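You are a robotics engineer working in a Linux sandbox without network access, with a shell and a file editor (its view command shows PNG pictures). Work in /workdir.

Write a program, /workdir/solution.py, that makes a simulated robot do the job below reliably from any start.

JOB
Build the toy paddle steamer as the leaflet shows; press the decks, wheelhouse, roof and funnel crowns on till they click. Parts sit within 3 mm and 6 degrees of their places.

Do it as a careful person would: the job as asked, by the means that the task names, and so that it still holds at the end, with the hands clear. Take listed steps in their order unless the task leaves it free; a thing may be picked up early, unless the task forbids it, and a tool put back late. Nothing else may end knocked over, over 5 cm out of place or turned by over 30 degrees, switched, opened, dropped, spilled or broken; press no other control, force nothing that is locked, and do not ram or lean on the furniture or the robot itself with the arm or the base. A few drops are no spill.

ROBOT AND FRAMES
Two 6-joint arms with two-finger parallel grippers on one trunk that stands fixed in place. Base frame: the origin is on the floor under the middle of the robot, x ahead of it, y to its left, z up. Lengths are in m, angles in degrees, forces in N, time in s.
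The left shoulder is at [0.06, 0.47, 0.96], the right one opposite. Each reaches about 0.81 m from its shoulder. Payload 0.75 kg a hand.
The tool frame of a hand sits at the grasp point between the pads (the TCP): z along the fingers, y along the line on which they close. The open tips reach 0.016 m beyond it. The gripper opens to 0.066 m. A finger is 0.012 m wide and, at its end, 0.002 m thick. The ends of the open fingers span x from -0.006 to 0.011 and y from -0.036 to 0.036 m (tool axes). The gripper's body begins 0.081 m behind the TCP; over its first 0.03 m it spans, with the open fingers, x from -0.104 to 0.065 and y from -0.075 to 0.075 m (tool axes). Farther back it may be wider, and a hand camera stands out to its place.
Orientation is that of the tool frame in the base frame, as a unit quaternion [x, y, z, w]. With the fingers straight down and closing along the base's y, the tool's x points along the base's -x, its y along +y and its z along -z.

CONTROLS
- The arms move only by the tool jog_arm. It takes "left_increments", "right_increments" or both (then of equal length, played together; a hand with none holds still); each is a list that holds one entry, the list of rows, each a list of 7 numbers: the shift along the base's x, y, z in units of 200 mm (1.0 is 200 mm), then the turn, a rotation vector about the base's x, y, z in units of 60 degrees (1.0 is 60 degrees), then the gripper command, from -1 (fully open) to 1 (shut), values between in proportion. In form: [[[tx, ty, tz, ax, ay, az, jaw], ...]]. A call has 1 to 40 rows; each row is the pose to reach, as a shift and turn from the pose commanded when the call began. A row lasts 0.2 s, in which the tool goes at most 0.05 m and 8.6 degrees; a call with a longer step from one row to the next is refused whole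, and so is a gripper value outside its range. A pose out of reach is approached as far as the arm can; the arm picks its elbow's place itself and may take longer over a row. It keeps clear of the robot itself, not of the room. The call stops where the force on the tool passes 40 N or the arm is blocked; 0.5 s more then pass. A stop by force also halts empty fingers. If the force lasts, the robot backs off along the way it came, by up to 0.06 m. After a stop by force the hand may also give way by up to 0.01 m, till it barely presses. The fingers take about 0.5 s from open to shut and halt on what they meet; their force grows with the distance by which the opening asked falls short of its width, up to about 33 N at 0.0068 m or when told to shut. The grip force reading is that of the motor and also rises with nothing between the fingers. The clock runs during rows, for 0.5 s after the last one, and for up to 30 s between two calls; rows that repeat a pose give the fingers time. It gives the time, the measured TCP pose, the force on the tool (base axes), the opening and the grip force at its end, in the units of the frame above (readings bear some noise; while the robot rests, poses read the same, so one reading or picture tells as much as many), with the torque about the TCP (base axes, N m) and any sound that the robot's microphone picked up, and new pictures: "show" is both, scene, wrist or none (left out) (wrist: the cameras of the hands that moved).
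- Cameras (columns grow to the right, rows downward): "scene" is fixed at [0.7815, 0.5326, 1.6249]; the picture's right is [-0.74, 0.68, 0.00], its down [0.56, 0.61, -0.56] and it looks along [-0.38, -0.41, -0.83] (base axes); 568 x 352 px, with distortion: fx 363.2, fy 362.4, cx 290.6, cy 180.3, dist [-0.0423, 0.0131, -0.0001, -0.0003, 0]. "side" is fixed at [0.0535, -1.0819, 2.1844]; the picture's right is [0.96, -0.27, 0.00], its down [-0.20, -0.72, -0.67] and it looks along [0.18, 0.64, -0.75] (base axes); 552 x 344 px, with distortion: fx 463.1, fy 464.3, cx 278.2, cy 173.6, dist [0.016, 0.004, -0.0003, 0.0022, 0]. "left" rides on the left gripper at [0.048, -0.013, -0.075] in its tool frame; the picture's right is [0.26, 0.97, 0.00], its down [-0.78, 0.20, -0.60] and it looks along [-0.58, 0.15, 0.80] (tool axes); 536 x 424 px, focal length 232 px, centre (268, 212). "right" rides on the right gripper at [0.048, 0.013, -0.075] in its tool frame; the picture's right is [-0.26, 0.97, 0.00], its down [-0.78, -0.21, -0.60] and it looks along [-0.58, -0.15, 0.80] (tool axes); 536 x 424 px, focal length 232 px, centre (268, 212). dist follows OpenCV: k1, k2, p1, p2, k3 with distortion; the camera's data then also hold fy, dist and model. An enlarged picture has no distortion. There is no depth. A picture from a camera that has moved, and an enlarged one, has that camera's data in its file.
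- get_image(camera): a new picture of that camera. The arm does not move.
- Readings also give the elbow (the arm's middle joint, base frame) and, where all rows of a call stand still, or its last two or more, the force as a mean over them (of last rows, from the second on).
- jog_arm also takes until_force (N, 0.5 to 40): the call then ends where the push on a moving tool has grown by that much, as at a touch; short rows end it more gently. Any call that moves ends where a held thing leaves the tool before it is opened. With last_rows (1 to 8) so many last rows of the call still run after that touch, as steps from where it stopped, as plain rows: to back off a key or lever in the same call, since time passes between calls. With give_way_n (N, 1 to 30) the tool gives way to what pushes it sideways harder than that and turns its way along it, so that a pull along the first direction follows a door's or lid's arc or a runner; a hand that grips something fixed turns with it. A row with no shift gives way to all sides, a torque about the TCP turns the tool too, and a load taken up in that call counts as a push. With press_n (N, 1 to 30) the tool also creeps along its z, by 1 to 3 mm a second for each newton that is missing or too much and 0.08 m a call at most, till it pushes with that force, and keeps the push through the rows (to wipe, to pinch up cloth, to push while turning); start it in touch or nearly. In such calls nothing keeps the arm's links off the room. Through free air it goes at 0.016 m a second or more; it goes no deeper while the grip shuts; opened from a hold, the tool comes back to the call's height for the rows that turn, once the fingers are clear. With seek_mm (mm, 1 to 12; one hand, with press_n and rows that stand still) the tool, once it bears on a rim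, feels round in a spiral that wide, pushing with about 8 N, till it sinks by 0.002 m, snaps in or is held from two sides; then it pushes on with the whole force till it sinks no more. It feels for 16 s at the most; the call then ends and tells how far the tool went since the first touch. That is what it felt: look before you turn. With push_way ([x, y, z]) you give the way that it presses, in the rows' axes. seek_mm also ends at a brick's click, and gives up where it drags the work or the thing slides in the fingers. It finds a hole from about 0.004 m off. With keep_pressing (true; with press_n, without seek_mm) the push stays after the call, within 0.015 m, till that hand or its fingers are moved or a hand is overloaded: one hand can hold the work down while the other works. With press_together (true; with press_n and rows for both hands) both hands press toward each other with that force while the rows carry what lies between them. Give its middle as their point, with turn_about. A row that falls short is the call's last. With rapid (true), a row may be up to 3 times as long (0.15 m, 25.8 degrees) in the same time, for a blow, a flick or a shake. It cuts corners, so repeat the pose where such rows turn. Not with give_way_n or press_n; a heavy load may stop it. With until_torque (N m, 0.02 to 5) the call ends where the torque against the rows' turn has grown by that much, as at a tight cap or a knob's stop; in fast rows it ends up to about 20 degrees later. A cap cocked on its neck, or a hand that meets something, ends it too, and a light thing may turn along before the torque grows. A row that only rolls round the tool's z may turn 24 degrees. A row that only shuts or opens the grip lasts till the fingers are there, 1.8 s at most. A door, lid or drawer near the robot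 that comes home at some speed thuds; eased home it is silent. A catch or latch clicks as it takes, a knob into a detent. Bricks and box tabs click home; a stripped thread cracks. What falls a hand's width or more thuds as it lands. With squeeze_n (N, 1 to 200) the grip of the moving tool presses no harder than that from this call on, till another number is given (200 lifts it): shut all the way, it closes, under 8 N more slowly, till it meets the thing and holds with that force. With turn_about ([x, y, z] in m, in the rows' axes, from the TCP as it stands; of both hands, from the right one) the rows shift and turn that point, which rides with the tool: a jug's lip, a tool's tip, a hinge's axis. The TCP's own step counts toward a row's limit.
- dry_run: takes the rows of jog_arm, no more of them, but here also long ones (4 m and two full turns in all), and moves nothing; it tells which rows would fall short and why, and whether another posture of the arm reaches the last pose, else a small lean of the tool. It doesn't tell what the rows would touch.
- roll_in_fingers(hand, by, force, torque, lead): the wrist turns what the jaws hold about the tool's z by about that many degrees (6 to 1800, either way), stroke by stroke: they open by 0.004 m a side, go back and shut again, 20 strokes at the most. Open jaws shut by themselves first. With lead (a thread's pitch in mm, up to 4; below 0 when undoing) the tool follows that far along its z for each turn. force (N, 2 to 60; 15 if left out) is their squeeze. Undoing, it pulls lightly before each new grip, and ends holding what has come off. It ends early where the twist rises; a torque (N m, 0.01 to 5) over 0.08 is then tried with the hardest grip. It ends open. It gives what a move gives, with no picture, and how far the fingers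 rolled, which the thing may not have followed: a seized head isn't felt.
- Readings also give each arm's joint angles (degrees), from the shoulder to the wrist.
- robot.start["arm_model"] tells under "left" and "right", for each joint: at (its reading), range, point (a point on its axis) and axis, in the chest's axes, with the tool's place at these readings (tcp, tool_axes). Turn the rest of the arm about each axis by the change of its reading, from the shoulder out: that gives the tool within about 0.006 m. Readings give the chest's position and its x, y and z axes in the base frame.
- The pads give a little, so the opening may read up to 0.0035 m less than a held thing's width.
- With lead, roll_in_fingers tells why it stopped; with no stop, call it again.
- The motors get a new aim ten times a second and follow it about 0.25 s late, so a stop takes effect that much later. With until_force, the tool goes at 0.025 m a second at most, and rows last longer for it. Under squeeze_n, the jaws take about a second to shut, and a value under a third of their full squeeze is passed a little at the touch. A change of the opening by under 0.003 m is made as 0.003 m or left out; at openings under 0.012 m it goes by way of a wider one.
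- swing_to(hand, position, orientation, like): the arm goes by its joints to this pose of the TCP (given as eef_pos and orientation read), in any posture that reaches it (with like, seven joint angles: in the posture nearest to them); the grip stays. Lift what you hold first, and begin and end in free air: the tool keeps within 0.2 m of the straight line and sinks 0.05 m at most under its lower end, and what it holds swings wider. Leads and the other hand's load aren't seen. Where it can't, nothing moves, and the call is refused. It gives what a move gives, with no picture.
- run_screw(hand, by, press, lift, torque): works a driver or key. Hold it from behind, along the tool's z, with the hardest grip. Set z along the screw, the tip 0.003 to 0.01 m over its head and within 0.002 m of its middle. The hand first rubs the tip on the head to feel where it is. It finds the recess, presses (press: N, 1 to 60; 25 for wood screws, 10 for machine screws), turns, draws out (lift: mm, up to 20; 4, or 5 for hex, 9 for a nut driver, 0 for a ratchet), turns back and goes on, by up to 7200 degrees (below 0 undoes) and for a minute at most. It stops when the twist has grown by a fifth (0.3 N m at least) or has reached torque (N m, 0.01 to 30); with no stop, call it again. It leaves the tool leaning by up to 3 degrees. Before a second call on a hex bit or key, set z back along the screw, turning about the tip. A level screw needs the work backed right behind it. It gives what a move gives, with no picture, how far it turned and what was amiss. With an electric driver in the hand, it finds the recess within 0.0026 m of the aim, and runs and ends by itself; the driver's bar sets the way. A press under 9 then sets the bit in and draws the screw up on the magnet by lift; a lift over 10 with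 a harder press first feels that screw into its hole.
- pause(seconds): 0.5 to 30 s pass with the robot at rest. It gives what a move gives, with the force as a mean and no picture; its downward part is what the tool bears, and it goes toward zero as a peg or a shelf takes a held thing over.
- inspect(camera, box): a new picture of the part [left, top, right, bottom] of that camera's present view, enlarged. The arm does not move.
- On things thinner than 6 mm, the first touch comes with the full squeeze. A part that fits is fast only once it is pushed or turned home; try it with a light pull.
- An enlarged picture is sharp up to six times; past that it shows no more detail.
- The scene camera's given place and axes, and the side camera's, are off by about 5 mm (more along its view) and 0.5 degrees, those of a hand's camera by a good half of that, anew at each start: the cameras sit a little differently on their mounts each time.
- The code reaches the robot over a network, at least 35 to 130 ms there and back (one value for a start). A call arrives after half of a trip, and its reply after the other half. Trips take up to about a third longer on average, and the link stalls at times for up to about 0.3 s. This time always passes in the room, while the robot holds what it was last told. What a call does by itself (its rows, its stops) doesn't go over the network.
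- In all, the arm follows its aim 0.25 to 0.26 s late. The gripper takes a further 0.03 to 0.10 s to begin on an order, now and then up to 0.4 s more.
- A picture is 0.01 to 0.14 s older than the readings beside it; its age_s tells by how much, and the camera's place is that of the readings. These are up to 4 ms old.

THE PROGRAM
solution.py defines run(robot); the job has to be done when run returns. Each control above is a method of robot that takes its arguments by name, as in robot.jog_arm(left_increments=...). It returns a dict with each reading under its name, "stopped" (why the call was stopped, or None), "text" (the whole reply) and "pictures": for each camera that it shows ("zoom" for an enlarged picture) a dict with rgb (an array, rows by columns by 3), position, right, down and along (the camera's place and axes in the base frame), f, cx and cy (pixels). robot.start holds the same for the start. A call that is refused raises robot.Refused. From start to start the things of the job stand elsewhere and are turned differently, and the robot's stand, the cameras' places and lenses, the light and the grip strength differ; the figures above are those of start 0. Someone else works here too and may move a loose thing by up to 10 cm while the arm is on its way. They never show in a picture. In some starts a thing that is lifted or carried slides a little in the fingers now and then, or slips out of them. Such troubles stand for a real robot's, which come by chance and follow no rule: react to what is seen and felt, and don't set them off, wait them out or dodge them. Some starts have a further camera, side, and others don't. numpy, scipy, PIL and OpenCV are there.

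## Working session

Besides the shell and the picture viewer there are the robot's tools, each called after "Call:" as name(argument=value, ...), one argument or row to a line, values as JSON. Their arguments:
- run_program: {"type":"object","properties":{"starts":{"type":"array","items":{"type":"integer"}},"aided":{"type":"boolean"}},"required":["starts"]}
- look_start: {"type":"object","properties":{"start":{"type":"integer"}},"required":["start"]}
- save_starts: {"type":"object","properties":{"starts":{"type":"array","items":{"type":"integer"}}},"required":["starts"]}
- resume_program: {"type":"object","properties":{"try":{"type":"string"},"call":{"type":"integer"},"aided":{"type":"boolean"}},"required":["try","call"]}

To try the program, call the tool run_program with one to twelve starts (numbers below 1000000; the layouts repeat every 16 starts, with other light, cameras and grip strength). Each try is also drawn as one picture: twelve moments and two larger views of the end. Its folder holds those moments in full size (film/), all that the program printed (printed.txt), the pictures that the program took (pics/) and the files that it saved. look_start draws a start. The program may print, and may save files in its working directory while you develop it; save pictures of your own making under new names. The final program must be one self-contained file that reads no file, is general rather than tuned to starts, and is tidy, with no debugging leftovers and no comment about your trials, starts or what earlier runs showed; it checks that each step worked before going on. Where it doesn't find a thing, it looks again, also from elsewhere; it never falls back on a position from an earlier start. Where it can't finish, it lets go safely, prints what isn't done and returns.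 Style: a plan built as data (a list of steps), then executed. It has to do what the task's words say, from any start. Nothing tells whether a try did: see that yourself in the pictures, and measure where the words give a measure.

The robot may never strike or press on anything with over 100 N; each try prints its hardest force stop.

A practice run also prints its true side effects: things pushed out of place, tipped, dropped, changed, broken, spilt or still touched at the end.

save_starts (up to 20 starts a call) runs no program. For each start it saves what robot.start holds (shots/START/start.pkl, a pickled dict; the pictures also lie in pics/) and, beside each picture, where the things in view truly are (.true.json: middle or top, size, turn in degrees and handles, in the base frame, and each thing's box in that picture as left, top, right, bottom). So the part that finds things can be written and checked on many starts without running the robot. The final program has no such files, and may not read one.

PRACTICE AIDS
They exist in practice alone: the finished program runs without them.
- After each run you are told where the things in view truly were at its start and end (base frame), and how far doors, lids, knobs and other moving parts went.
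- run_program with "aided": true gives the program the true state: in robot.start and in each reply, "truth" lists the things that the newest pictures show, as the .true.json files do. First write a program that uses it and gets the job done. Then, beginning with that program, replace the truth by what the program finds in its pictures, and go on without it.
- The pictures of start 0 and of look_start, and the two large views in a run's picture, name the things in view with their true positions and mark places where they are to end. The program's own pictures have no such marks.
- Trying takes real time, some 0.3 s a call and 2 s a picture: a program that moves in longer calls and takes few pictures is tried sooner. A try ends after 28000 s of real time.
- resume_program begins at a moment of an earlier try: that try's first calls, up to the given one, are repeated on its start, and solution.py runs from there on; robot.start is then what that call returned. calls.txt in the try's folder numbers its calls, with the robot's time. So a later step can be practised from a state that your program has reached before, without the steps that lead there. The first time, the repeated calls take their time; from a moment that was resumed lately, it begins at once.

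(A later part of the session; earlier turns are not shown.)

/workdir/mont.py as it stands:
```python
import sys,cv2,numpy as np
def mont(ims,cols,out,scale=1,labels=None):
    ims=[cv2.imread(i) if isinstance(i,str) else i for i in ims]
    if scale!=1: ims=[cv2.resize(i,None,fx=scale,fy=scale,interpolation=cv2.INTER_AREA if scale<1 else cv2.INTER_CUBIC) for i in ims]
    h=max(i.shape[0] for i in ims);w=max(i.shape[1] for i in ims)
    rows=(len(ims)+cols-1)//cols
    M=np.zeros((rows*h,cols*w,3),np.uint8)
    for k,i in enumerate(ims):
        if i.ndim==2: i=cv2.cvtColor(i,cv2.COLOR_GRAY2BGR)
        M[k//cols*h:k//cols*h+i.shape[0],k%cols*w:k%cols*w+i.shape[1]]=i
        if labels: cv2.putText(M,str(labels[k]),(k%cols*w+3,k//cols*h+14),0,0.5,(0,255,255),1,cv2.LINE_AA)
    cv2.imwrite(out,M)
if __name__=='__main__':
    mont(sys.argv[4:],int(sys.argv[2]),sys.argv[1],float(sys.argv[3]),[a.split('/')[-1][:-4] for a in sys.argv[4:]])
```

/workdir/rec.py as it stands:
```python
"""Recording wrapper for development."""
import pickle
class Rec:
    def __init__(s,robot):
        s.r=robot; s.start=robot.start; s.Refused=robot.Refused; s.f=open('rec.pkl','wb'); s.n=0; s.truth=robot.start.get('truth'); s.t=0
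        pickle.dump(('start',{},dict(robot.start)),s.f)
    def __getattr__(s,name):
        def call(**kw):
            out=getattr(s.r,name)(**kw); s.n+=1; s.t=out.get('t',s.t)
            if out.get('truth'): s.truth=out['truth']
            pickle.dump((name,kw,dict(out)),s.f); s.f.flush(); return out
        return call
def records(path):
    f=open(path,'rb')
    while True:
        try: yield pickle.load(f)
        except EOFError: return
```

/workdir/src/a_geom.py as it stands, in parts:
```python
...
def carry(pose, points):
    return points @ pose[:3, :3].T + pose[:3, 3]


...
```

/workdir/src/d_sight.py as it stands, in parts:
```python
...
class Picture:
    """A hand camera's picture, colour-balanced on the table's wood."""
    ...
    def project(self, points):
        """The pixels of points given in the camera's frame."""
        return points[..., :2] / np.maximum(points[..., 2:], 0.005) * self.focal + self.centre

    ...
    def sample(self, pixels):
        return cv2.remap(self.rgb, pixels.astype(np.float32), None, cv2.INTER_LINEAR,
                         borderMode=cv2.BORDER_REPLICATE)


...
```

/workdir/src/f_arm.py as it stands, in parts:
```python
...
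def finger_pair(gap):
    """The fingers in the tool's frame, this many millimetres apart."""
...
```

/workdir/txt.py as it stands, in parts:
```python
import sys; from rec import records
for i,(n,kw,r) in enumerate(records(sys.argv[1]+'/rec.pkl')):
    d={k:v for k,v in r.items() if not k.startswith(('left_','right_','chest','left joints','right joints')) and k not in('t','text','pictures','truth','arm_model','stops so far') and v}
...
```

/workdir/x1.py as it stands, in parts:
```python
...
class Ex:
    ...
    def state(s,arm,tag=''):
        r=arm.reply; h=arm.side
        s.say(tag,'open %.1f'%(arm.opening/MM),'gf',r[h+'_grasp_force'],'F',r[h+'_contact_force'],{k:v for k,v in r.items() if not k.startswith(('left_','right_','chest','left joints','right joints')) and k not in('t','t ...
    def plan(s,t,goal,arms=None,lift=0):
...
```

View /workdir/v/a.png

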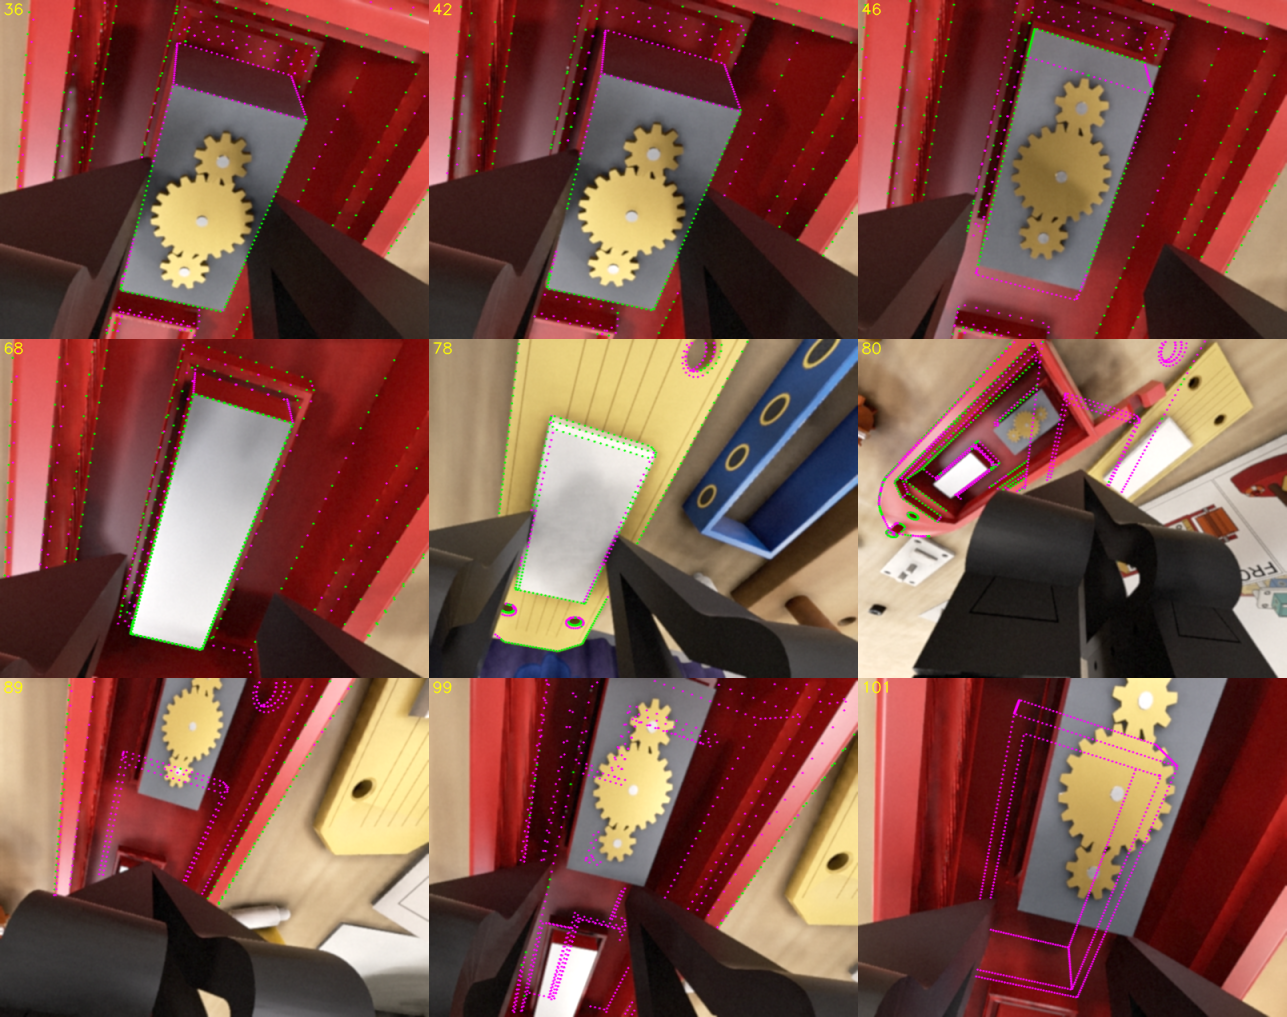

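```bash
cd /workdir && cat > lab.py <<'EOF'
from x1 import *
from rec import records
from mont import mont
import c_parts
BYNAME={k.name:k for k in vars(c_parts).values() if isinstance(k,Kind)}
def labelled(run):
    R=list(records(run+'/rec.pkl')); out={}
    for n,tag,side,wood,opening,tool,cam,things in records(run+'/lab.pkl'):
        out[n]=dict(raw=list(R[n][2]['pictures'].values())[0],tag=tag,wood=wood,fingers=(finger_pair(round(opening*2000)/2),tool),cam=cam,things=things,side=side)
    return out
def ortho(L,name,z,x0,x1,y0,y1,s=8):
    pic=Picture(L['raw'],L['wood']); T=[p for k,p,q in L['things'] if k==name][0]
    g=np.mgrid[y1:y0:-1/s,x0:x1:1/s]; P=np.stack([g[1],g[0],0*g[0]+z],-1)*MM
    im=(np.clip(pic.sample(pic.project(carry(T,P))),0,1)[...,::-1]**.6*255).astype(np.uint8).copy()
    for x in range(int(np.ceil(x0/5))*5,int(x1),5):
        u=int((x-x0)*s); cv2.line(im,(u,im.shape[0]//2-4),(u,im.shape[0]//2+4),(0,255,0)); cv2.putText(im,str(x),(u-10,im.shape[0]//2+16),0,.35,(0,255,0))
    return im
EOF
python - <<'EOF'
from lab import *
L=labelled('runs/024_start7')
mont([ortho(L[n],'hull',z,x0,x0+70,-18,18,7) for n,z,x0 in((36,11.2,-88),(9,11.2,-88),(19,11.2,-88),(89,24,-88),(99,24,-88),(80,24,-88),(36,11.2,-5),(60,11.2,-5),(68,11.2,-5),(68,18,-5),(9,11.2,-5),(19,11.2,-5))],3,'v/a.png')
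R=list(records('runs/024_start7/rec.pkl'))
for i in(46,57,68,80): print([(t['name'],t['centre'],t['yaw'],t['tilt']) for t in R[i][2]['truth'] if t['name'][:4] in('ball','cloc')])
EOF
```

```text
[('ballast bar', [0.54, 0.149, 0.741], 88.0, 0), ('clockwork motor', [0.469, 0.094, 0.752], -92.0, 10)]
[('ballast bar', [0.471, 0.01, 0.777], 89.0, 0), ('clockwork motor', [0.469, 0.094, 0.752], -92.0, 10)]
[('ballast bar', [0.466, 0.01, 0.745], 89.0, 0), ('clockwork motor', [0.469, 0.096, 0.752], -92.0, 10)]
[('ballast bar', [0.466, 0.01, 0.745], 89.0, 0), ('clockwork motor', [0.469, 0.096, 0.752], -92.0, 10)]
```

View /workdir/v/a.png

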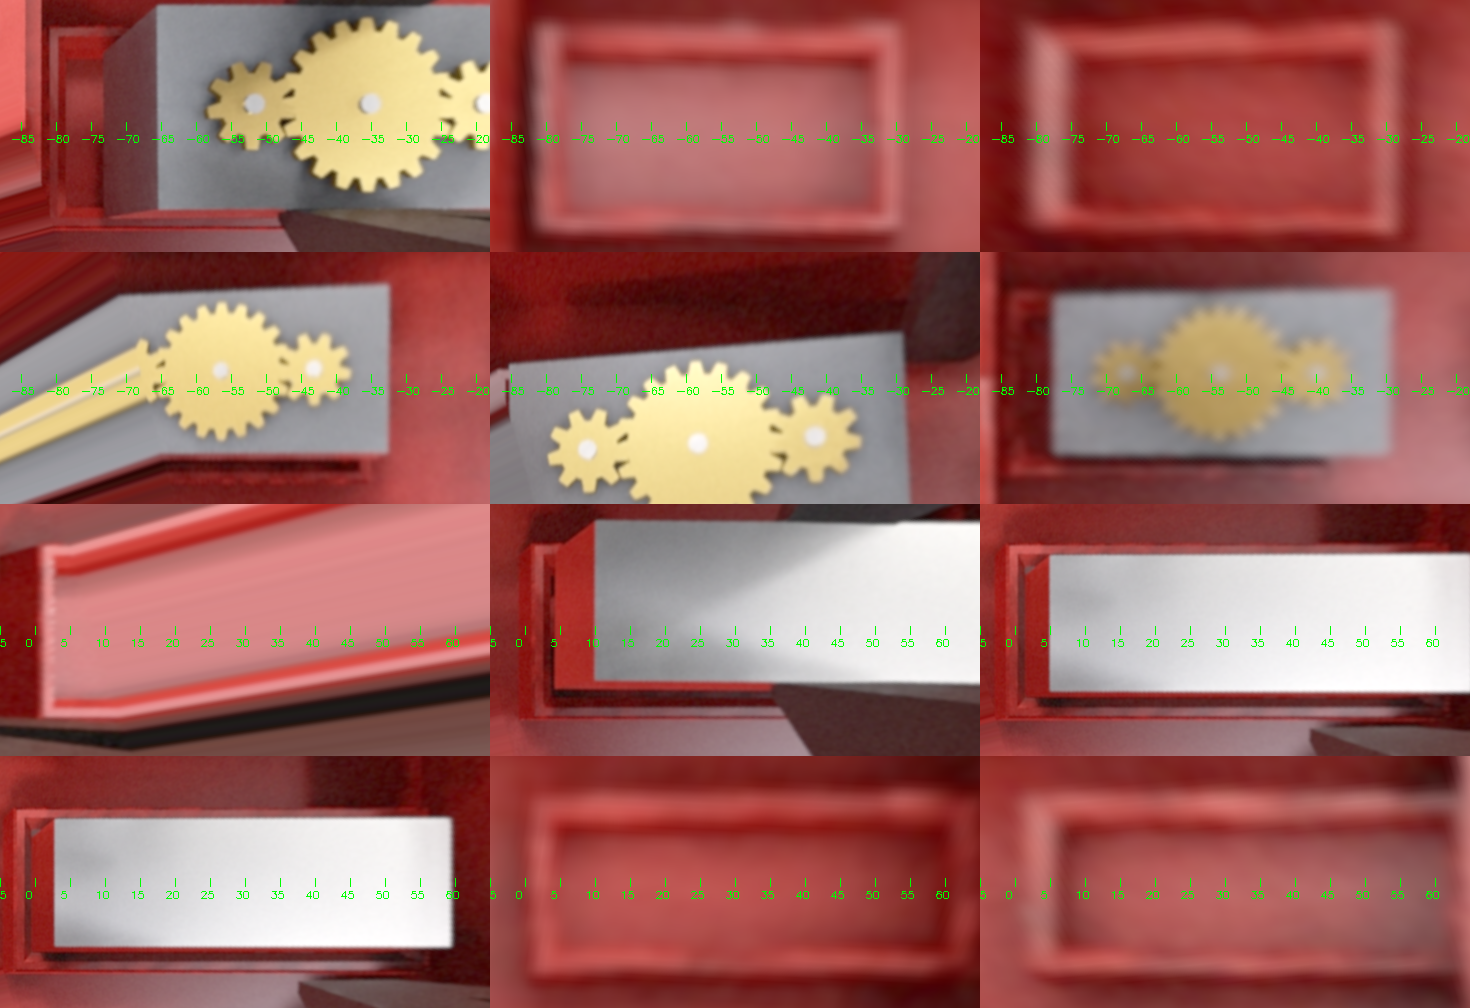

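```bash
cd /workdir && ls && wc -l src/*.py *.py && du -sh runs
```

```text
__pycache__
ba.py
ba7.pkl
cal.py
cal0.pkl
cal1.pkl
cal2.pkl
cal3.pkl
dev.py
dims.json
fixed.json
lab.py
lst.py
m0.pkl
m1.pkl
mont.py
o0
o1
old
ortho.py
ov.py
parts7.pkl
pics
pl.py
plot.py
pshapes.py
rec.py
runs
sfm.py
shots
show.py
solution.py
src
start0
stitch.py
t1.py
t10.py
t2.py
t3.py
t4.py
t5.py
t6.py
t7.py
t8.py
t9.py
txt.py
v
x1.py
    86 src/a_geom.py
   163 src/b_solids.py
   111 src/c_parts.py
   215 src/d_sight.py
   158 src/e_belief.py
   132 src/f_arm.py
    72 src/g_bench.py
   114 src/h_plan.py
    69 ba.py
    48 cal.py
    83 dev.py
    17 lab.py
    12 lst.py
    14 mont.py
    18 ortho.py
    14 ov.py
    12 pl.py
    13 plot.py
   103 pshapes.py
    17 rec.py
    66 sfm.py
     7 show.py
    10 solution.py
    10 stitch.py
    23 t1.py
    28 t10.py
    39 t2.py
    16 t3.py
    24 t4.py
     8 t5.py
    34 t6.py
    23 t7.py
    17 t8.py
    20 t9.py
     4 txt.py
    99 x1.py
  1899 total
1.5G	runs
```

```bash
cd /workdir && cat src/a_geom.py src/b_solids.py src/c_parts.py
```

```text
import functools
import itertools
import math
from dataclasses import dataclass, field

import cv2
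import numpy as np
from scipy.spatial import ConvexHull
from scipy.spatial.transform import Rotation

MM = 0.001
DEG = math.pi / 180
X, Y, Z = np.eye(3)


# ---------------------------------------------------------------- rigid motions

def turn(vector):
    """The rotation matrix of a rotation vector (radians)."""
    return cv2.Rodrigues(np.asarray(vector, float))[0]


def turn_vector(rotation):
    return cv2.Rodrigues(np.ascontiguousarray(rotation))[0].ravel()


def frame(position=(0, 0, 0), rotation=np.eye(3)):
    pose = np.eye(4)
    pose[:3, :3] = rotation
    pose[:3, 3] = position
    return pose


def at(x=0, y=0, z=0, yaw=0):
    """A level pose, given in millimetres and degrees."""
    return frame(np.array([x, y, z]) * MM, turn(Z * yaw * DEG))


def inverse(pose):
    return frame(-pose[:3, 3] @ pose[:3, :3], pose[:3, :3].T)


def carry(pose, points):
    return points @ pose[:3, :3].T + pose[:3, 3]


def shifted(pose, shift):
    return frame(pose[:3, 3] + shift, pose[:3, :3])


def nudged(pose, twist):
    """The pose shifted by twist[:3] and turned about its own origin by twist[3:]."""
    return frame(pose[:3, 3] + twist[:3], turn(twist[3:]) @ pose[:3, :3])


def twist_between(start, end):
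    return np.r_[end[:3, 3] - start[:3, 3], turn_vector(end[:3, :3] @ start[:3, :3].T)]


def lever(offset):
    """The matrix that restates a twist at a point lying `offset` away."""
    matrix = np.eye(6)
    matrix[:3, 3:] = np.cross(offset, np.eye(3))
    return matrix


def in_axes(rotation):
    """The matrix that rotates both halves of a twist."""
    return np.kron(np.eye(2), rotation)


def spread(x, y, z, roll, pitch, yaw):
    """The covariance of a twist with these deviations (millimetres and degrees)."""
    return np.diag((np.array([x, y, z, roll, pitch, yaw]) * np.repeat([MM, DEG], 3)) ** 2)


def length(vectors):
    return np.sqrt(np.sum(np.square(vectors), axis=-1))


def unit(vectors):
    return vectors / np.maximum(length(vectors), 1e-12)[..., None]


def angle_between(a, b):
    return math.acos(np.clip(unit(a) @ unit(b), -1, 1))
from a_geom import *


# ---------------------------------------------------------------- solids

class Loft:
    """A convex body through a stack of outlines with equally many corners (mm)."""

    def __init__(self, outlines):
        self.outlines = np.array(outlines, float) * MM
        self.corners = self.outlines.reshape(-1, 3)
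        planes = ConvexHull(self.corners).equations
        planes = planes[np.unique(planes.round(4), axis=0, return_index=True)[1]]
        self.normals, self.offsets = planes[:, :3], planes[:, 3]
        self.middle = (self.corners.min(0) + self.corners.max(0)) / 2
        self.radius = length(self.corners - self.middle).max()

    def segments(self, eye):
        """The lines that can show as edges from `eye`, as pairs of end points."""
        rims = np.stack([self.outlines, np.roll(self.outlines, -1, 1)], 2)
        return np.concatenate([rims.reshape(-1, 2, 3), self.uprights(eye).reshape(-1, 2, 3)])

    def uprights(self, eye):
        return np.stack([self.outlines[:-1], self.outlines[1:]], 2)

    def distance(self, points):
        """A lower bound of each point's distance from the body; negative inside it."""
        return (points @ self.normals.T + self.offsets).max(1)

    def cross(self, eye, rays):
        """Where the rays enter and leave the body, and through which faces."""
        slope = rays @ self.normals.T + 1e-12
        reach = -(self.normals @ eye + self.offsets) / slope
        entries = np.where(slope < 0, reach, -np.inf)
        exits = np.where(slope > 0, reach, np.inf)
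        face_in, face_out, rows = entries.argmax(1), exits.argmin(1), np.arange(len(rays))
        return entries[rows, face_in], exits[rows, face_out], face_in, face_out


class Lathe(Loft):
    """A convex body turned about an upright axis, from a profile of (radius, height)."""

    def __init__(self, profile, x=0, y=0):
        angles = np.arange(24) * math.tau / 24
        circle = np.stack([np.cos(angles), np.sin(angles), 0 * angles], 1) * 1.007
        super().__init__([circle * r + (x, y, z) for r, z in profile])
        self.profile = np.array(profile, float) * MM
        self.axis = np.array([x, y]) * MM

    def uprights(self, eye):
        pairs = np.stack([self.profile[:-1], self.profile[1:]], 1)
        r, z = pairs[..., 0], pairs[..., 1]
        away = eye[:2] - self.axis
        at_eye = r[:, 0] + (r[:, 1] - r[:, 0]) * (eye[2] - z[:, 0]) / (z[:, 1] - z[:, 0])
        half = np.arccos(np.clip(at_eye / (length(away) + 1e-9), -1, 1))
        angle = (math.atan2(away[1], away[0]) + np.stack([half, -half]))[..., None]
        return np.stack([self.axis[0] + r * np.cos(angle), self.axis[1] + r * np.sin(angle),
                         z + 0 * angle], -1)


def prism(polygon, bottom, top):
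    return Loft([[(x, y, z) for x, y in polygon] for z in (bottom, top)])


def block(size_x, size_y, bottom, top, x=0, y=0, bevel=0):
    """A box about (x, y) whose top edges may be bevelled."""
    levels = [(0, bottom), (0, top - bevel), (bevel, top)] if bevel else [(0, bottom), (0, top)]
    return Loft([[(x + i * (size_x / 2 - cut), y + j * (size_y / 2 - cut), z)
                  for i, j in ((1, 1), (-1, 1), (-1, -1), (1, -1))] for cut, z in levels])


def peg(radius, bottom, top, x=0, y=0, bevel=0):
    """A cylinder about (x, y) whose top edge may be bevelled."""
    tip = [(radius, top - bevel), (radius - bevel, top)] if bevel else [(radius, top)]
    return Lathe([(radius, bottom)] + tip, x, y)


def bore(radius, bottom, top, x=0, y=0, sink=1):
    """The two bodies that make up a hole with a countersunk mouth."""
    return [peg(radius, bottom - 0.01, top - sink + 0.01, x, y),
            Lathe([(radius, top - sink), (radius + sink, top + 0.01)], x, y)]


def plate(polygon, near, far):
    """A polygon in (x, z), drawn out along y."""
    return Loft([[(x, y, z) for x, z in polygon] for y in (near, far)])


def mirrored(half):
    """The polygon that has this half and its mirror image about the x axis."""
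    return list(half) + [(x, -y) for x, y in reversed(half)]


@dataclass
class Solid:
    colour: str
    body: Loft
    holes: list = field(default_factory=list)
    exact: bool = True      # whether its edges are known well enough to measure by

    def hit(self, eye, rays):
        """How far along each ray the solid is met (inf if not), and its normal there."""
        depth, end, face, _ = self.body.cross(eye, rays)
        normal = self.body.normals[face]
        voids = []
        for hole in self.holes:
            near = np.flatnonzero(passing(eye, rays, hole.middle, hole.radius) & (depth < end))
            if len(near):
                voids.append((hole, near, *hole.cross(eye, rays[near])))
        for hole, near, start, stop, _, face in voids + voids[-2::-1]:
            inside = (start <= depth[near]) & (depth[near] < stop)
            depth[near[inside]] = stop[inside]
            normal[near[inside]] = -hole.normals[face[inside]]
        return np.where((depth < end) & (depth > 0), depth, np.inf), normal


def passing(eye, rays, middle, radius):
    """Which unit rays from `eye` pass through a ball."""
    offset = middle - eye
    return offset @ offset - np.maximum(rays @ offset, 0) ** 2 < radius ** 2


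def dotted(segments, spacing):
    """Points spread along segments: the segment of each, and how far along it lies."""
    counts = np.ceil(length(segments[:, 1] - segments[:, 0]) / spacing - 0.05).astype(int)
    which = np.repeat(np.arange(len(segments)), counts)
    return which, (np.arange(len(which)) - (np.cumsum(counts) - counts)[which] + 0.5) / counts[which]


class Shape:
    """A rigid thing made of solids."""

    def __init__(self, *solids):
        self.solids = solids
        corners = np.concatenate([solid.body.corners for solid in solids])
        self.corners = corners[ConvexHull(corners).vertices]
        self.middle = (corners.min(0) + corners.max(0)) / 2
        self.radius = length(corners - self.middle).max()

    def segments(self, eye):
        return np.concatenate([loft.segments(eye) for solid in self.solids if solid.exact
                               for loft in [solid.body] + solid.holes])


def cast(placed, rays):
    """Trace unit rays from the origin to (shape, pose) pairs.

    Gives each ray's depth, the index of the pair met (or -1), its colour and its normal.
    """
    depth, owner = np.full(len(rays), np.inf), np.full(len(rays), -1)
    colour, normal = np.full(len(rays), 'table', 'U8'), np.zeros_like(rays)
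    for index, (shape, pose) in enumerate(placed):
        near = np.flatnonzero(passing(np.zeros(3), rays, carry(pose, shape.middle), shape.radius))
        eye, local = -pose[:3, 3] @ pose[:3, :3], rays[near] @ pose[:3, :3]
        for solid in shape.solids if len(near) else ():
            some = np.flatnonzero(passing(eye, local, solid.body.middle, solid.body.radius))
            if len(some):
                reach, facing = solid.hit(eye, local[some])
                first = reach < depth[near[some]]
                rows = near[some[first]]
                depth[rows], owner[rows], colour[rows] = reach[first], index, solid.colour
                normal[rows] = facing[first] @ pose[:3, :3].T
    return depth, owner, colour, normal
from b_solids import *


# ---------------------------------------------------------------- the kit (millimetres)

def pocket(size_x, size_y, x):
    mouth = Loft([[(x + i * (size_x / 2 + cut), j * (size_y / 2 + cut), z)
                   for i, j in ((1, 1), (-1, 1), (-1, -1), (1, -1))] for cut, z in ((0, 9.7), (1.5, 11.21))])
    return Solid('red', block(size_x + 6, size_y + 6, 4, 11.2, x), [block(size_x, size_y, 4, 9.71, x), mouth])


def outrigger(near, far):
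    cuts = ([(-127.5, 33), (-120.5, 33), (-117.5, 36.01), (-130.5, 36.01)],
            [(-127.5, 24.5), (-120.5, 24.5), (-120.5, 33.01), (-127.5, 33.01)])
    return Solid('red', block(46, far - near, 16, 36, -117, (near + far) / 2),
                 [plate(cut, near - 0.01, far + 0.01) for cut in cuts])


def hull_shape():
    rim = np.array(mirrored([(-94, 34.6), (-92.8, 35.8), (70, 35.9), (78, 35.1), (88, 32.5), (98, 29.7),
                             (108, 26), (116, 21.3), (124, 15), (135, 5.4), (137, 1.6)]))
    inward = unit(np.roll(rim, -1, 0) - rim)[:, ::-1] * (1, -1)
    before = np.roll(inward, 1, 0)
    inward = (inward + before) / (1 + np.sum(inward * before, 1))[:, None]
    body = Loft([[(x, y, z) for x, y in rim + cut * inward] for cut, z in ((1, 0), (0, 1), (0, 35.15), (0.85, 36))])
    recess = prism(mirrored([(-89.1, 29.4), (68.3, 29.4), (80.7, 17.2)]), 28, 36.01)
    return Shape(Solid('red', body, [recess, block(154.8, 52, 4, 28.01, -8.3), peg(4.6, 22, 36.01, 94)]),
                 Solid('red', peg(4.5, 36, 48, 120, bevel=1)), pocket(44.8, 22.8, -52.7), pocket(56.8, 18.8, 30.2),
                 outrigger(26.6, 34.6), outrigger(-34.6, -26.6))


def pillar_holes(x, top):
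    return [body for i in (-59, 59) for y in (-19, 19) for body in
            bore(3.7, 1, top, x + i, y, 1.2) + [Lathe([(4.9, -0.01), (3.7, 1)], x + i, y)]]


def ring_shape():
    around = np.radians([-90, -50, -15, 15, 50, 90])
    return Shape(Solid('striped', Lathe(list(zip(9.3 + 3.8 * np.cos(around), 4 + 4 * np.sin(around)))),
                       [Lathe([(9.3, -0.01), (6.3, 1.3)]), peg(5.5, 1.29, 6.71), Lathe([(6.3, 6.7), (9.3, 8.01)])]))


def wheel_shape():
    blade = np.array(mirrored([(25, 1.3), (-25, 1.3)]))
    return Shape(Solid('steel', peg(2.9, -35, 35)),
                 Solid('orange', peg(18.7, -24.7, -21.6)), Solid('orange', peg(18.7, 21.6, 24.7)),
                 *[Solid('orange', prism(blade @ turn(Z * k * 45 * DEG)[:2, :2], -24, 24)) for k in range(4)])


def rack_shape():
    holes = [peg(4.4, 10, 18.01, 45 * k, -44.2) for k in range(4)] + [peg(4.7, 4, 18.01)]
    return Shape(Solid('beech', block(184, 84, 0, 18, 68, -22), holes),
                 Solid('beech', peg(2.5, 18, 31.6, 75)), Solid('beech', peg(3, 18, 29.6, 130)))


SHAPES = dict(
    hull=hull_shape(), rack=rack_shape(), ring=ring_shape(), wheel=wheel_shape(),
    motor=Shape(Solid('grey', block(44, 22, 0, 20))),
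    ballast=Shape(Solid('steel', block(56, 18, 13.9, 14)), Solid('table', block(56, 18, 0, 13.9))),
    main=Shape(Solid('yellow', prism(mirrored([(-84, 29), (72, 29), (84, 17)]), 0, 8), pillar_holes(-5, 8)),
               Solid('white', block(69.4, 33.4, 8, 17.4, -5, bevel=1.5))),
    saloon=Shape(Solid('blue', block(76, 40, 0, 26), [block(70, 34, -0.01, 26.01)])),
    pillar=Shape(Solid('white', peg(6.1, 7.3, 32.7)), Solid('white', peg(3.5, 32.7, 40, bevel=1.1)),
                 Solid('white', Lathe([(2.4, 0), (3.5, 1.1), (3.5, 7.3)]))),
    upper=Shape(Solid('white', block(138, 56, 0, 7, bevel=0.7), pillar_holes(0, 7)),
                Solid('white', block(21.4, 31.4, 7, 13, 35, bevel=1.5)),
                Solid('white', peg(5, 7, 20, -37, bevel=1)), Solid('white', peg(5, 7, 20, -3, bevel=1))),
    funnel=Shape(Solid('yellow', peg(9.45, 0, 26.5), [peg(5.15, -0.01, 26.51)]),
                 Solid('red', peg(9.65, 26.5, 32), [peg(9.45, 26.49, 32.01)]),
                 Solid('yellow', peg(9.45, 26.5, 44), bore(5.15, 26.5, 44, sink=0.9))),
    house=Shape(Solid('teal', block(28, 38, 0, 24), [block(22, 32, -0.01, 24.01)])),
    crown=Shape(Solid('black', peg(13, 0, 12.7), bore(5.4, 7, 12.7, sink=2.4) + [peg(9.8, -0.01, 7)])),
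    roof=Shape(Solid('red', block(34, 44, 6.1, 9.7, bevel=0.5)), Solid('red', block(21.4, 31.4, 0, 6.1)),
               Solid('yellow', peg(6.1, 9.7, 20, bevel=2))),
    mast=Shape(Solid('brown', peg(5.8, 14, 76)), Solid('brown', peg(2.95, 76, 94, bevel=0.9)),
               Solid('brown', peg(4.2, 0, 14))),
    flag=Shape(Solid('green', peg(6.4, 0, 18), bore(3.2, 0, 18)),
               Solid('green', plate([(-5.9, 1.3), (-31.8, 9), (-5.9, 16.7)], -1.2, 1.2))),
)


class Kind:
    """A sort of part: its shape, how many turns about its upright look alike, and where to pinch it.

    A pinch is (x, y, z, heading of the closing line, width, cost); the heading may be None for
    any heading, or 'up' for closing along the part's upright.
    """

    def __init__(self, name, shape, colour, symmetry, pinches):
        self.name, self.shape, self.colour = name, SHAPES[shape], colour
        self.turns = np.array([at(yaw=360 * k / symmetry) for k in range(symmetry)])
        self.pinches = pinches


ROUND = 24
HULL = Kind('hull', 'hull', 'red', 1, [])
RACK = Kind('rack', 'rack', 'beech', 1, [])
MOTOR = Kind('motor', 'motor', 'grey', 2, [(0, 0, 13, 90, 22, 0), (0, 0, 15.5, 90, 22, 1)])
BALLAST = Kind('ballast', 'ballast', 'steel', 2, [(0, 0, 9.5, 90, 18, 0), (0, 0, 11, 90, 18, 1)])
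MAIN_DECK = Kind('main deck', 'main', 'yellow', 1, [(-3, 0, 13.5, 90, 33.4, 0)])
WHEEL = Kind('paddle wheel', 'wheel', 'orange', 8, [(10, 0, 0, 'up', 49.4, 0)])
SALOON = Kind('saloon', 'saloon', 'blue', 2, [(0, 0, 16, 90, 40, 0)])
PILLAR = Kind('pillar', 'pillar', 'white', ROUND, [(0, 0, 24, 90, 12.2, 0)])
UPPER_DECK = Kind('upper deck', 'upper', 'white', 1, [(-3, 0, 13.5, None, 10, 0)])
FUNNEL = Kind('funnel', 'funnel', 'yellow', ROUND, [(0, 0, 35, 90, 18.9, 0)])
WHEELHOUSE = Kind('wheelhouse', 'house', 'teal', 2, [(0, 0, 16, 90, 38, 0), (0, 0, 16, 0, 28, 0)])
CROWN = Kind('crown', 'crown', 'black', ROUND, [(0, 0, 7, 90, 26, 0)])
ROOF = Kind('roof', 'roof', 'red', 2, [(0, 0, 15.5, None, 12.2, 0)])
MAST = Kind('mast', 'mast', 'brown', ROUND, [(0, 0, 64, 90, 11.6, 0)])
RING = Kind('life ring', 'ring', 'striped', ROUND, [(0, 0, 4, 90, 26, 0)])
FLAG = Kind('flag', 'flag', 'green', 1, [(0, 0, 10, None, 12.8, 0)])
```

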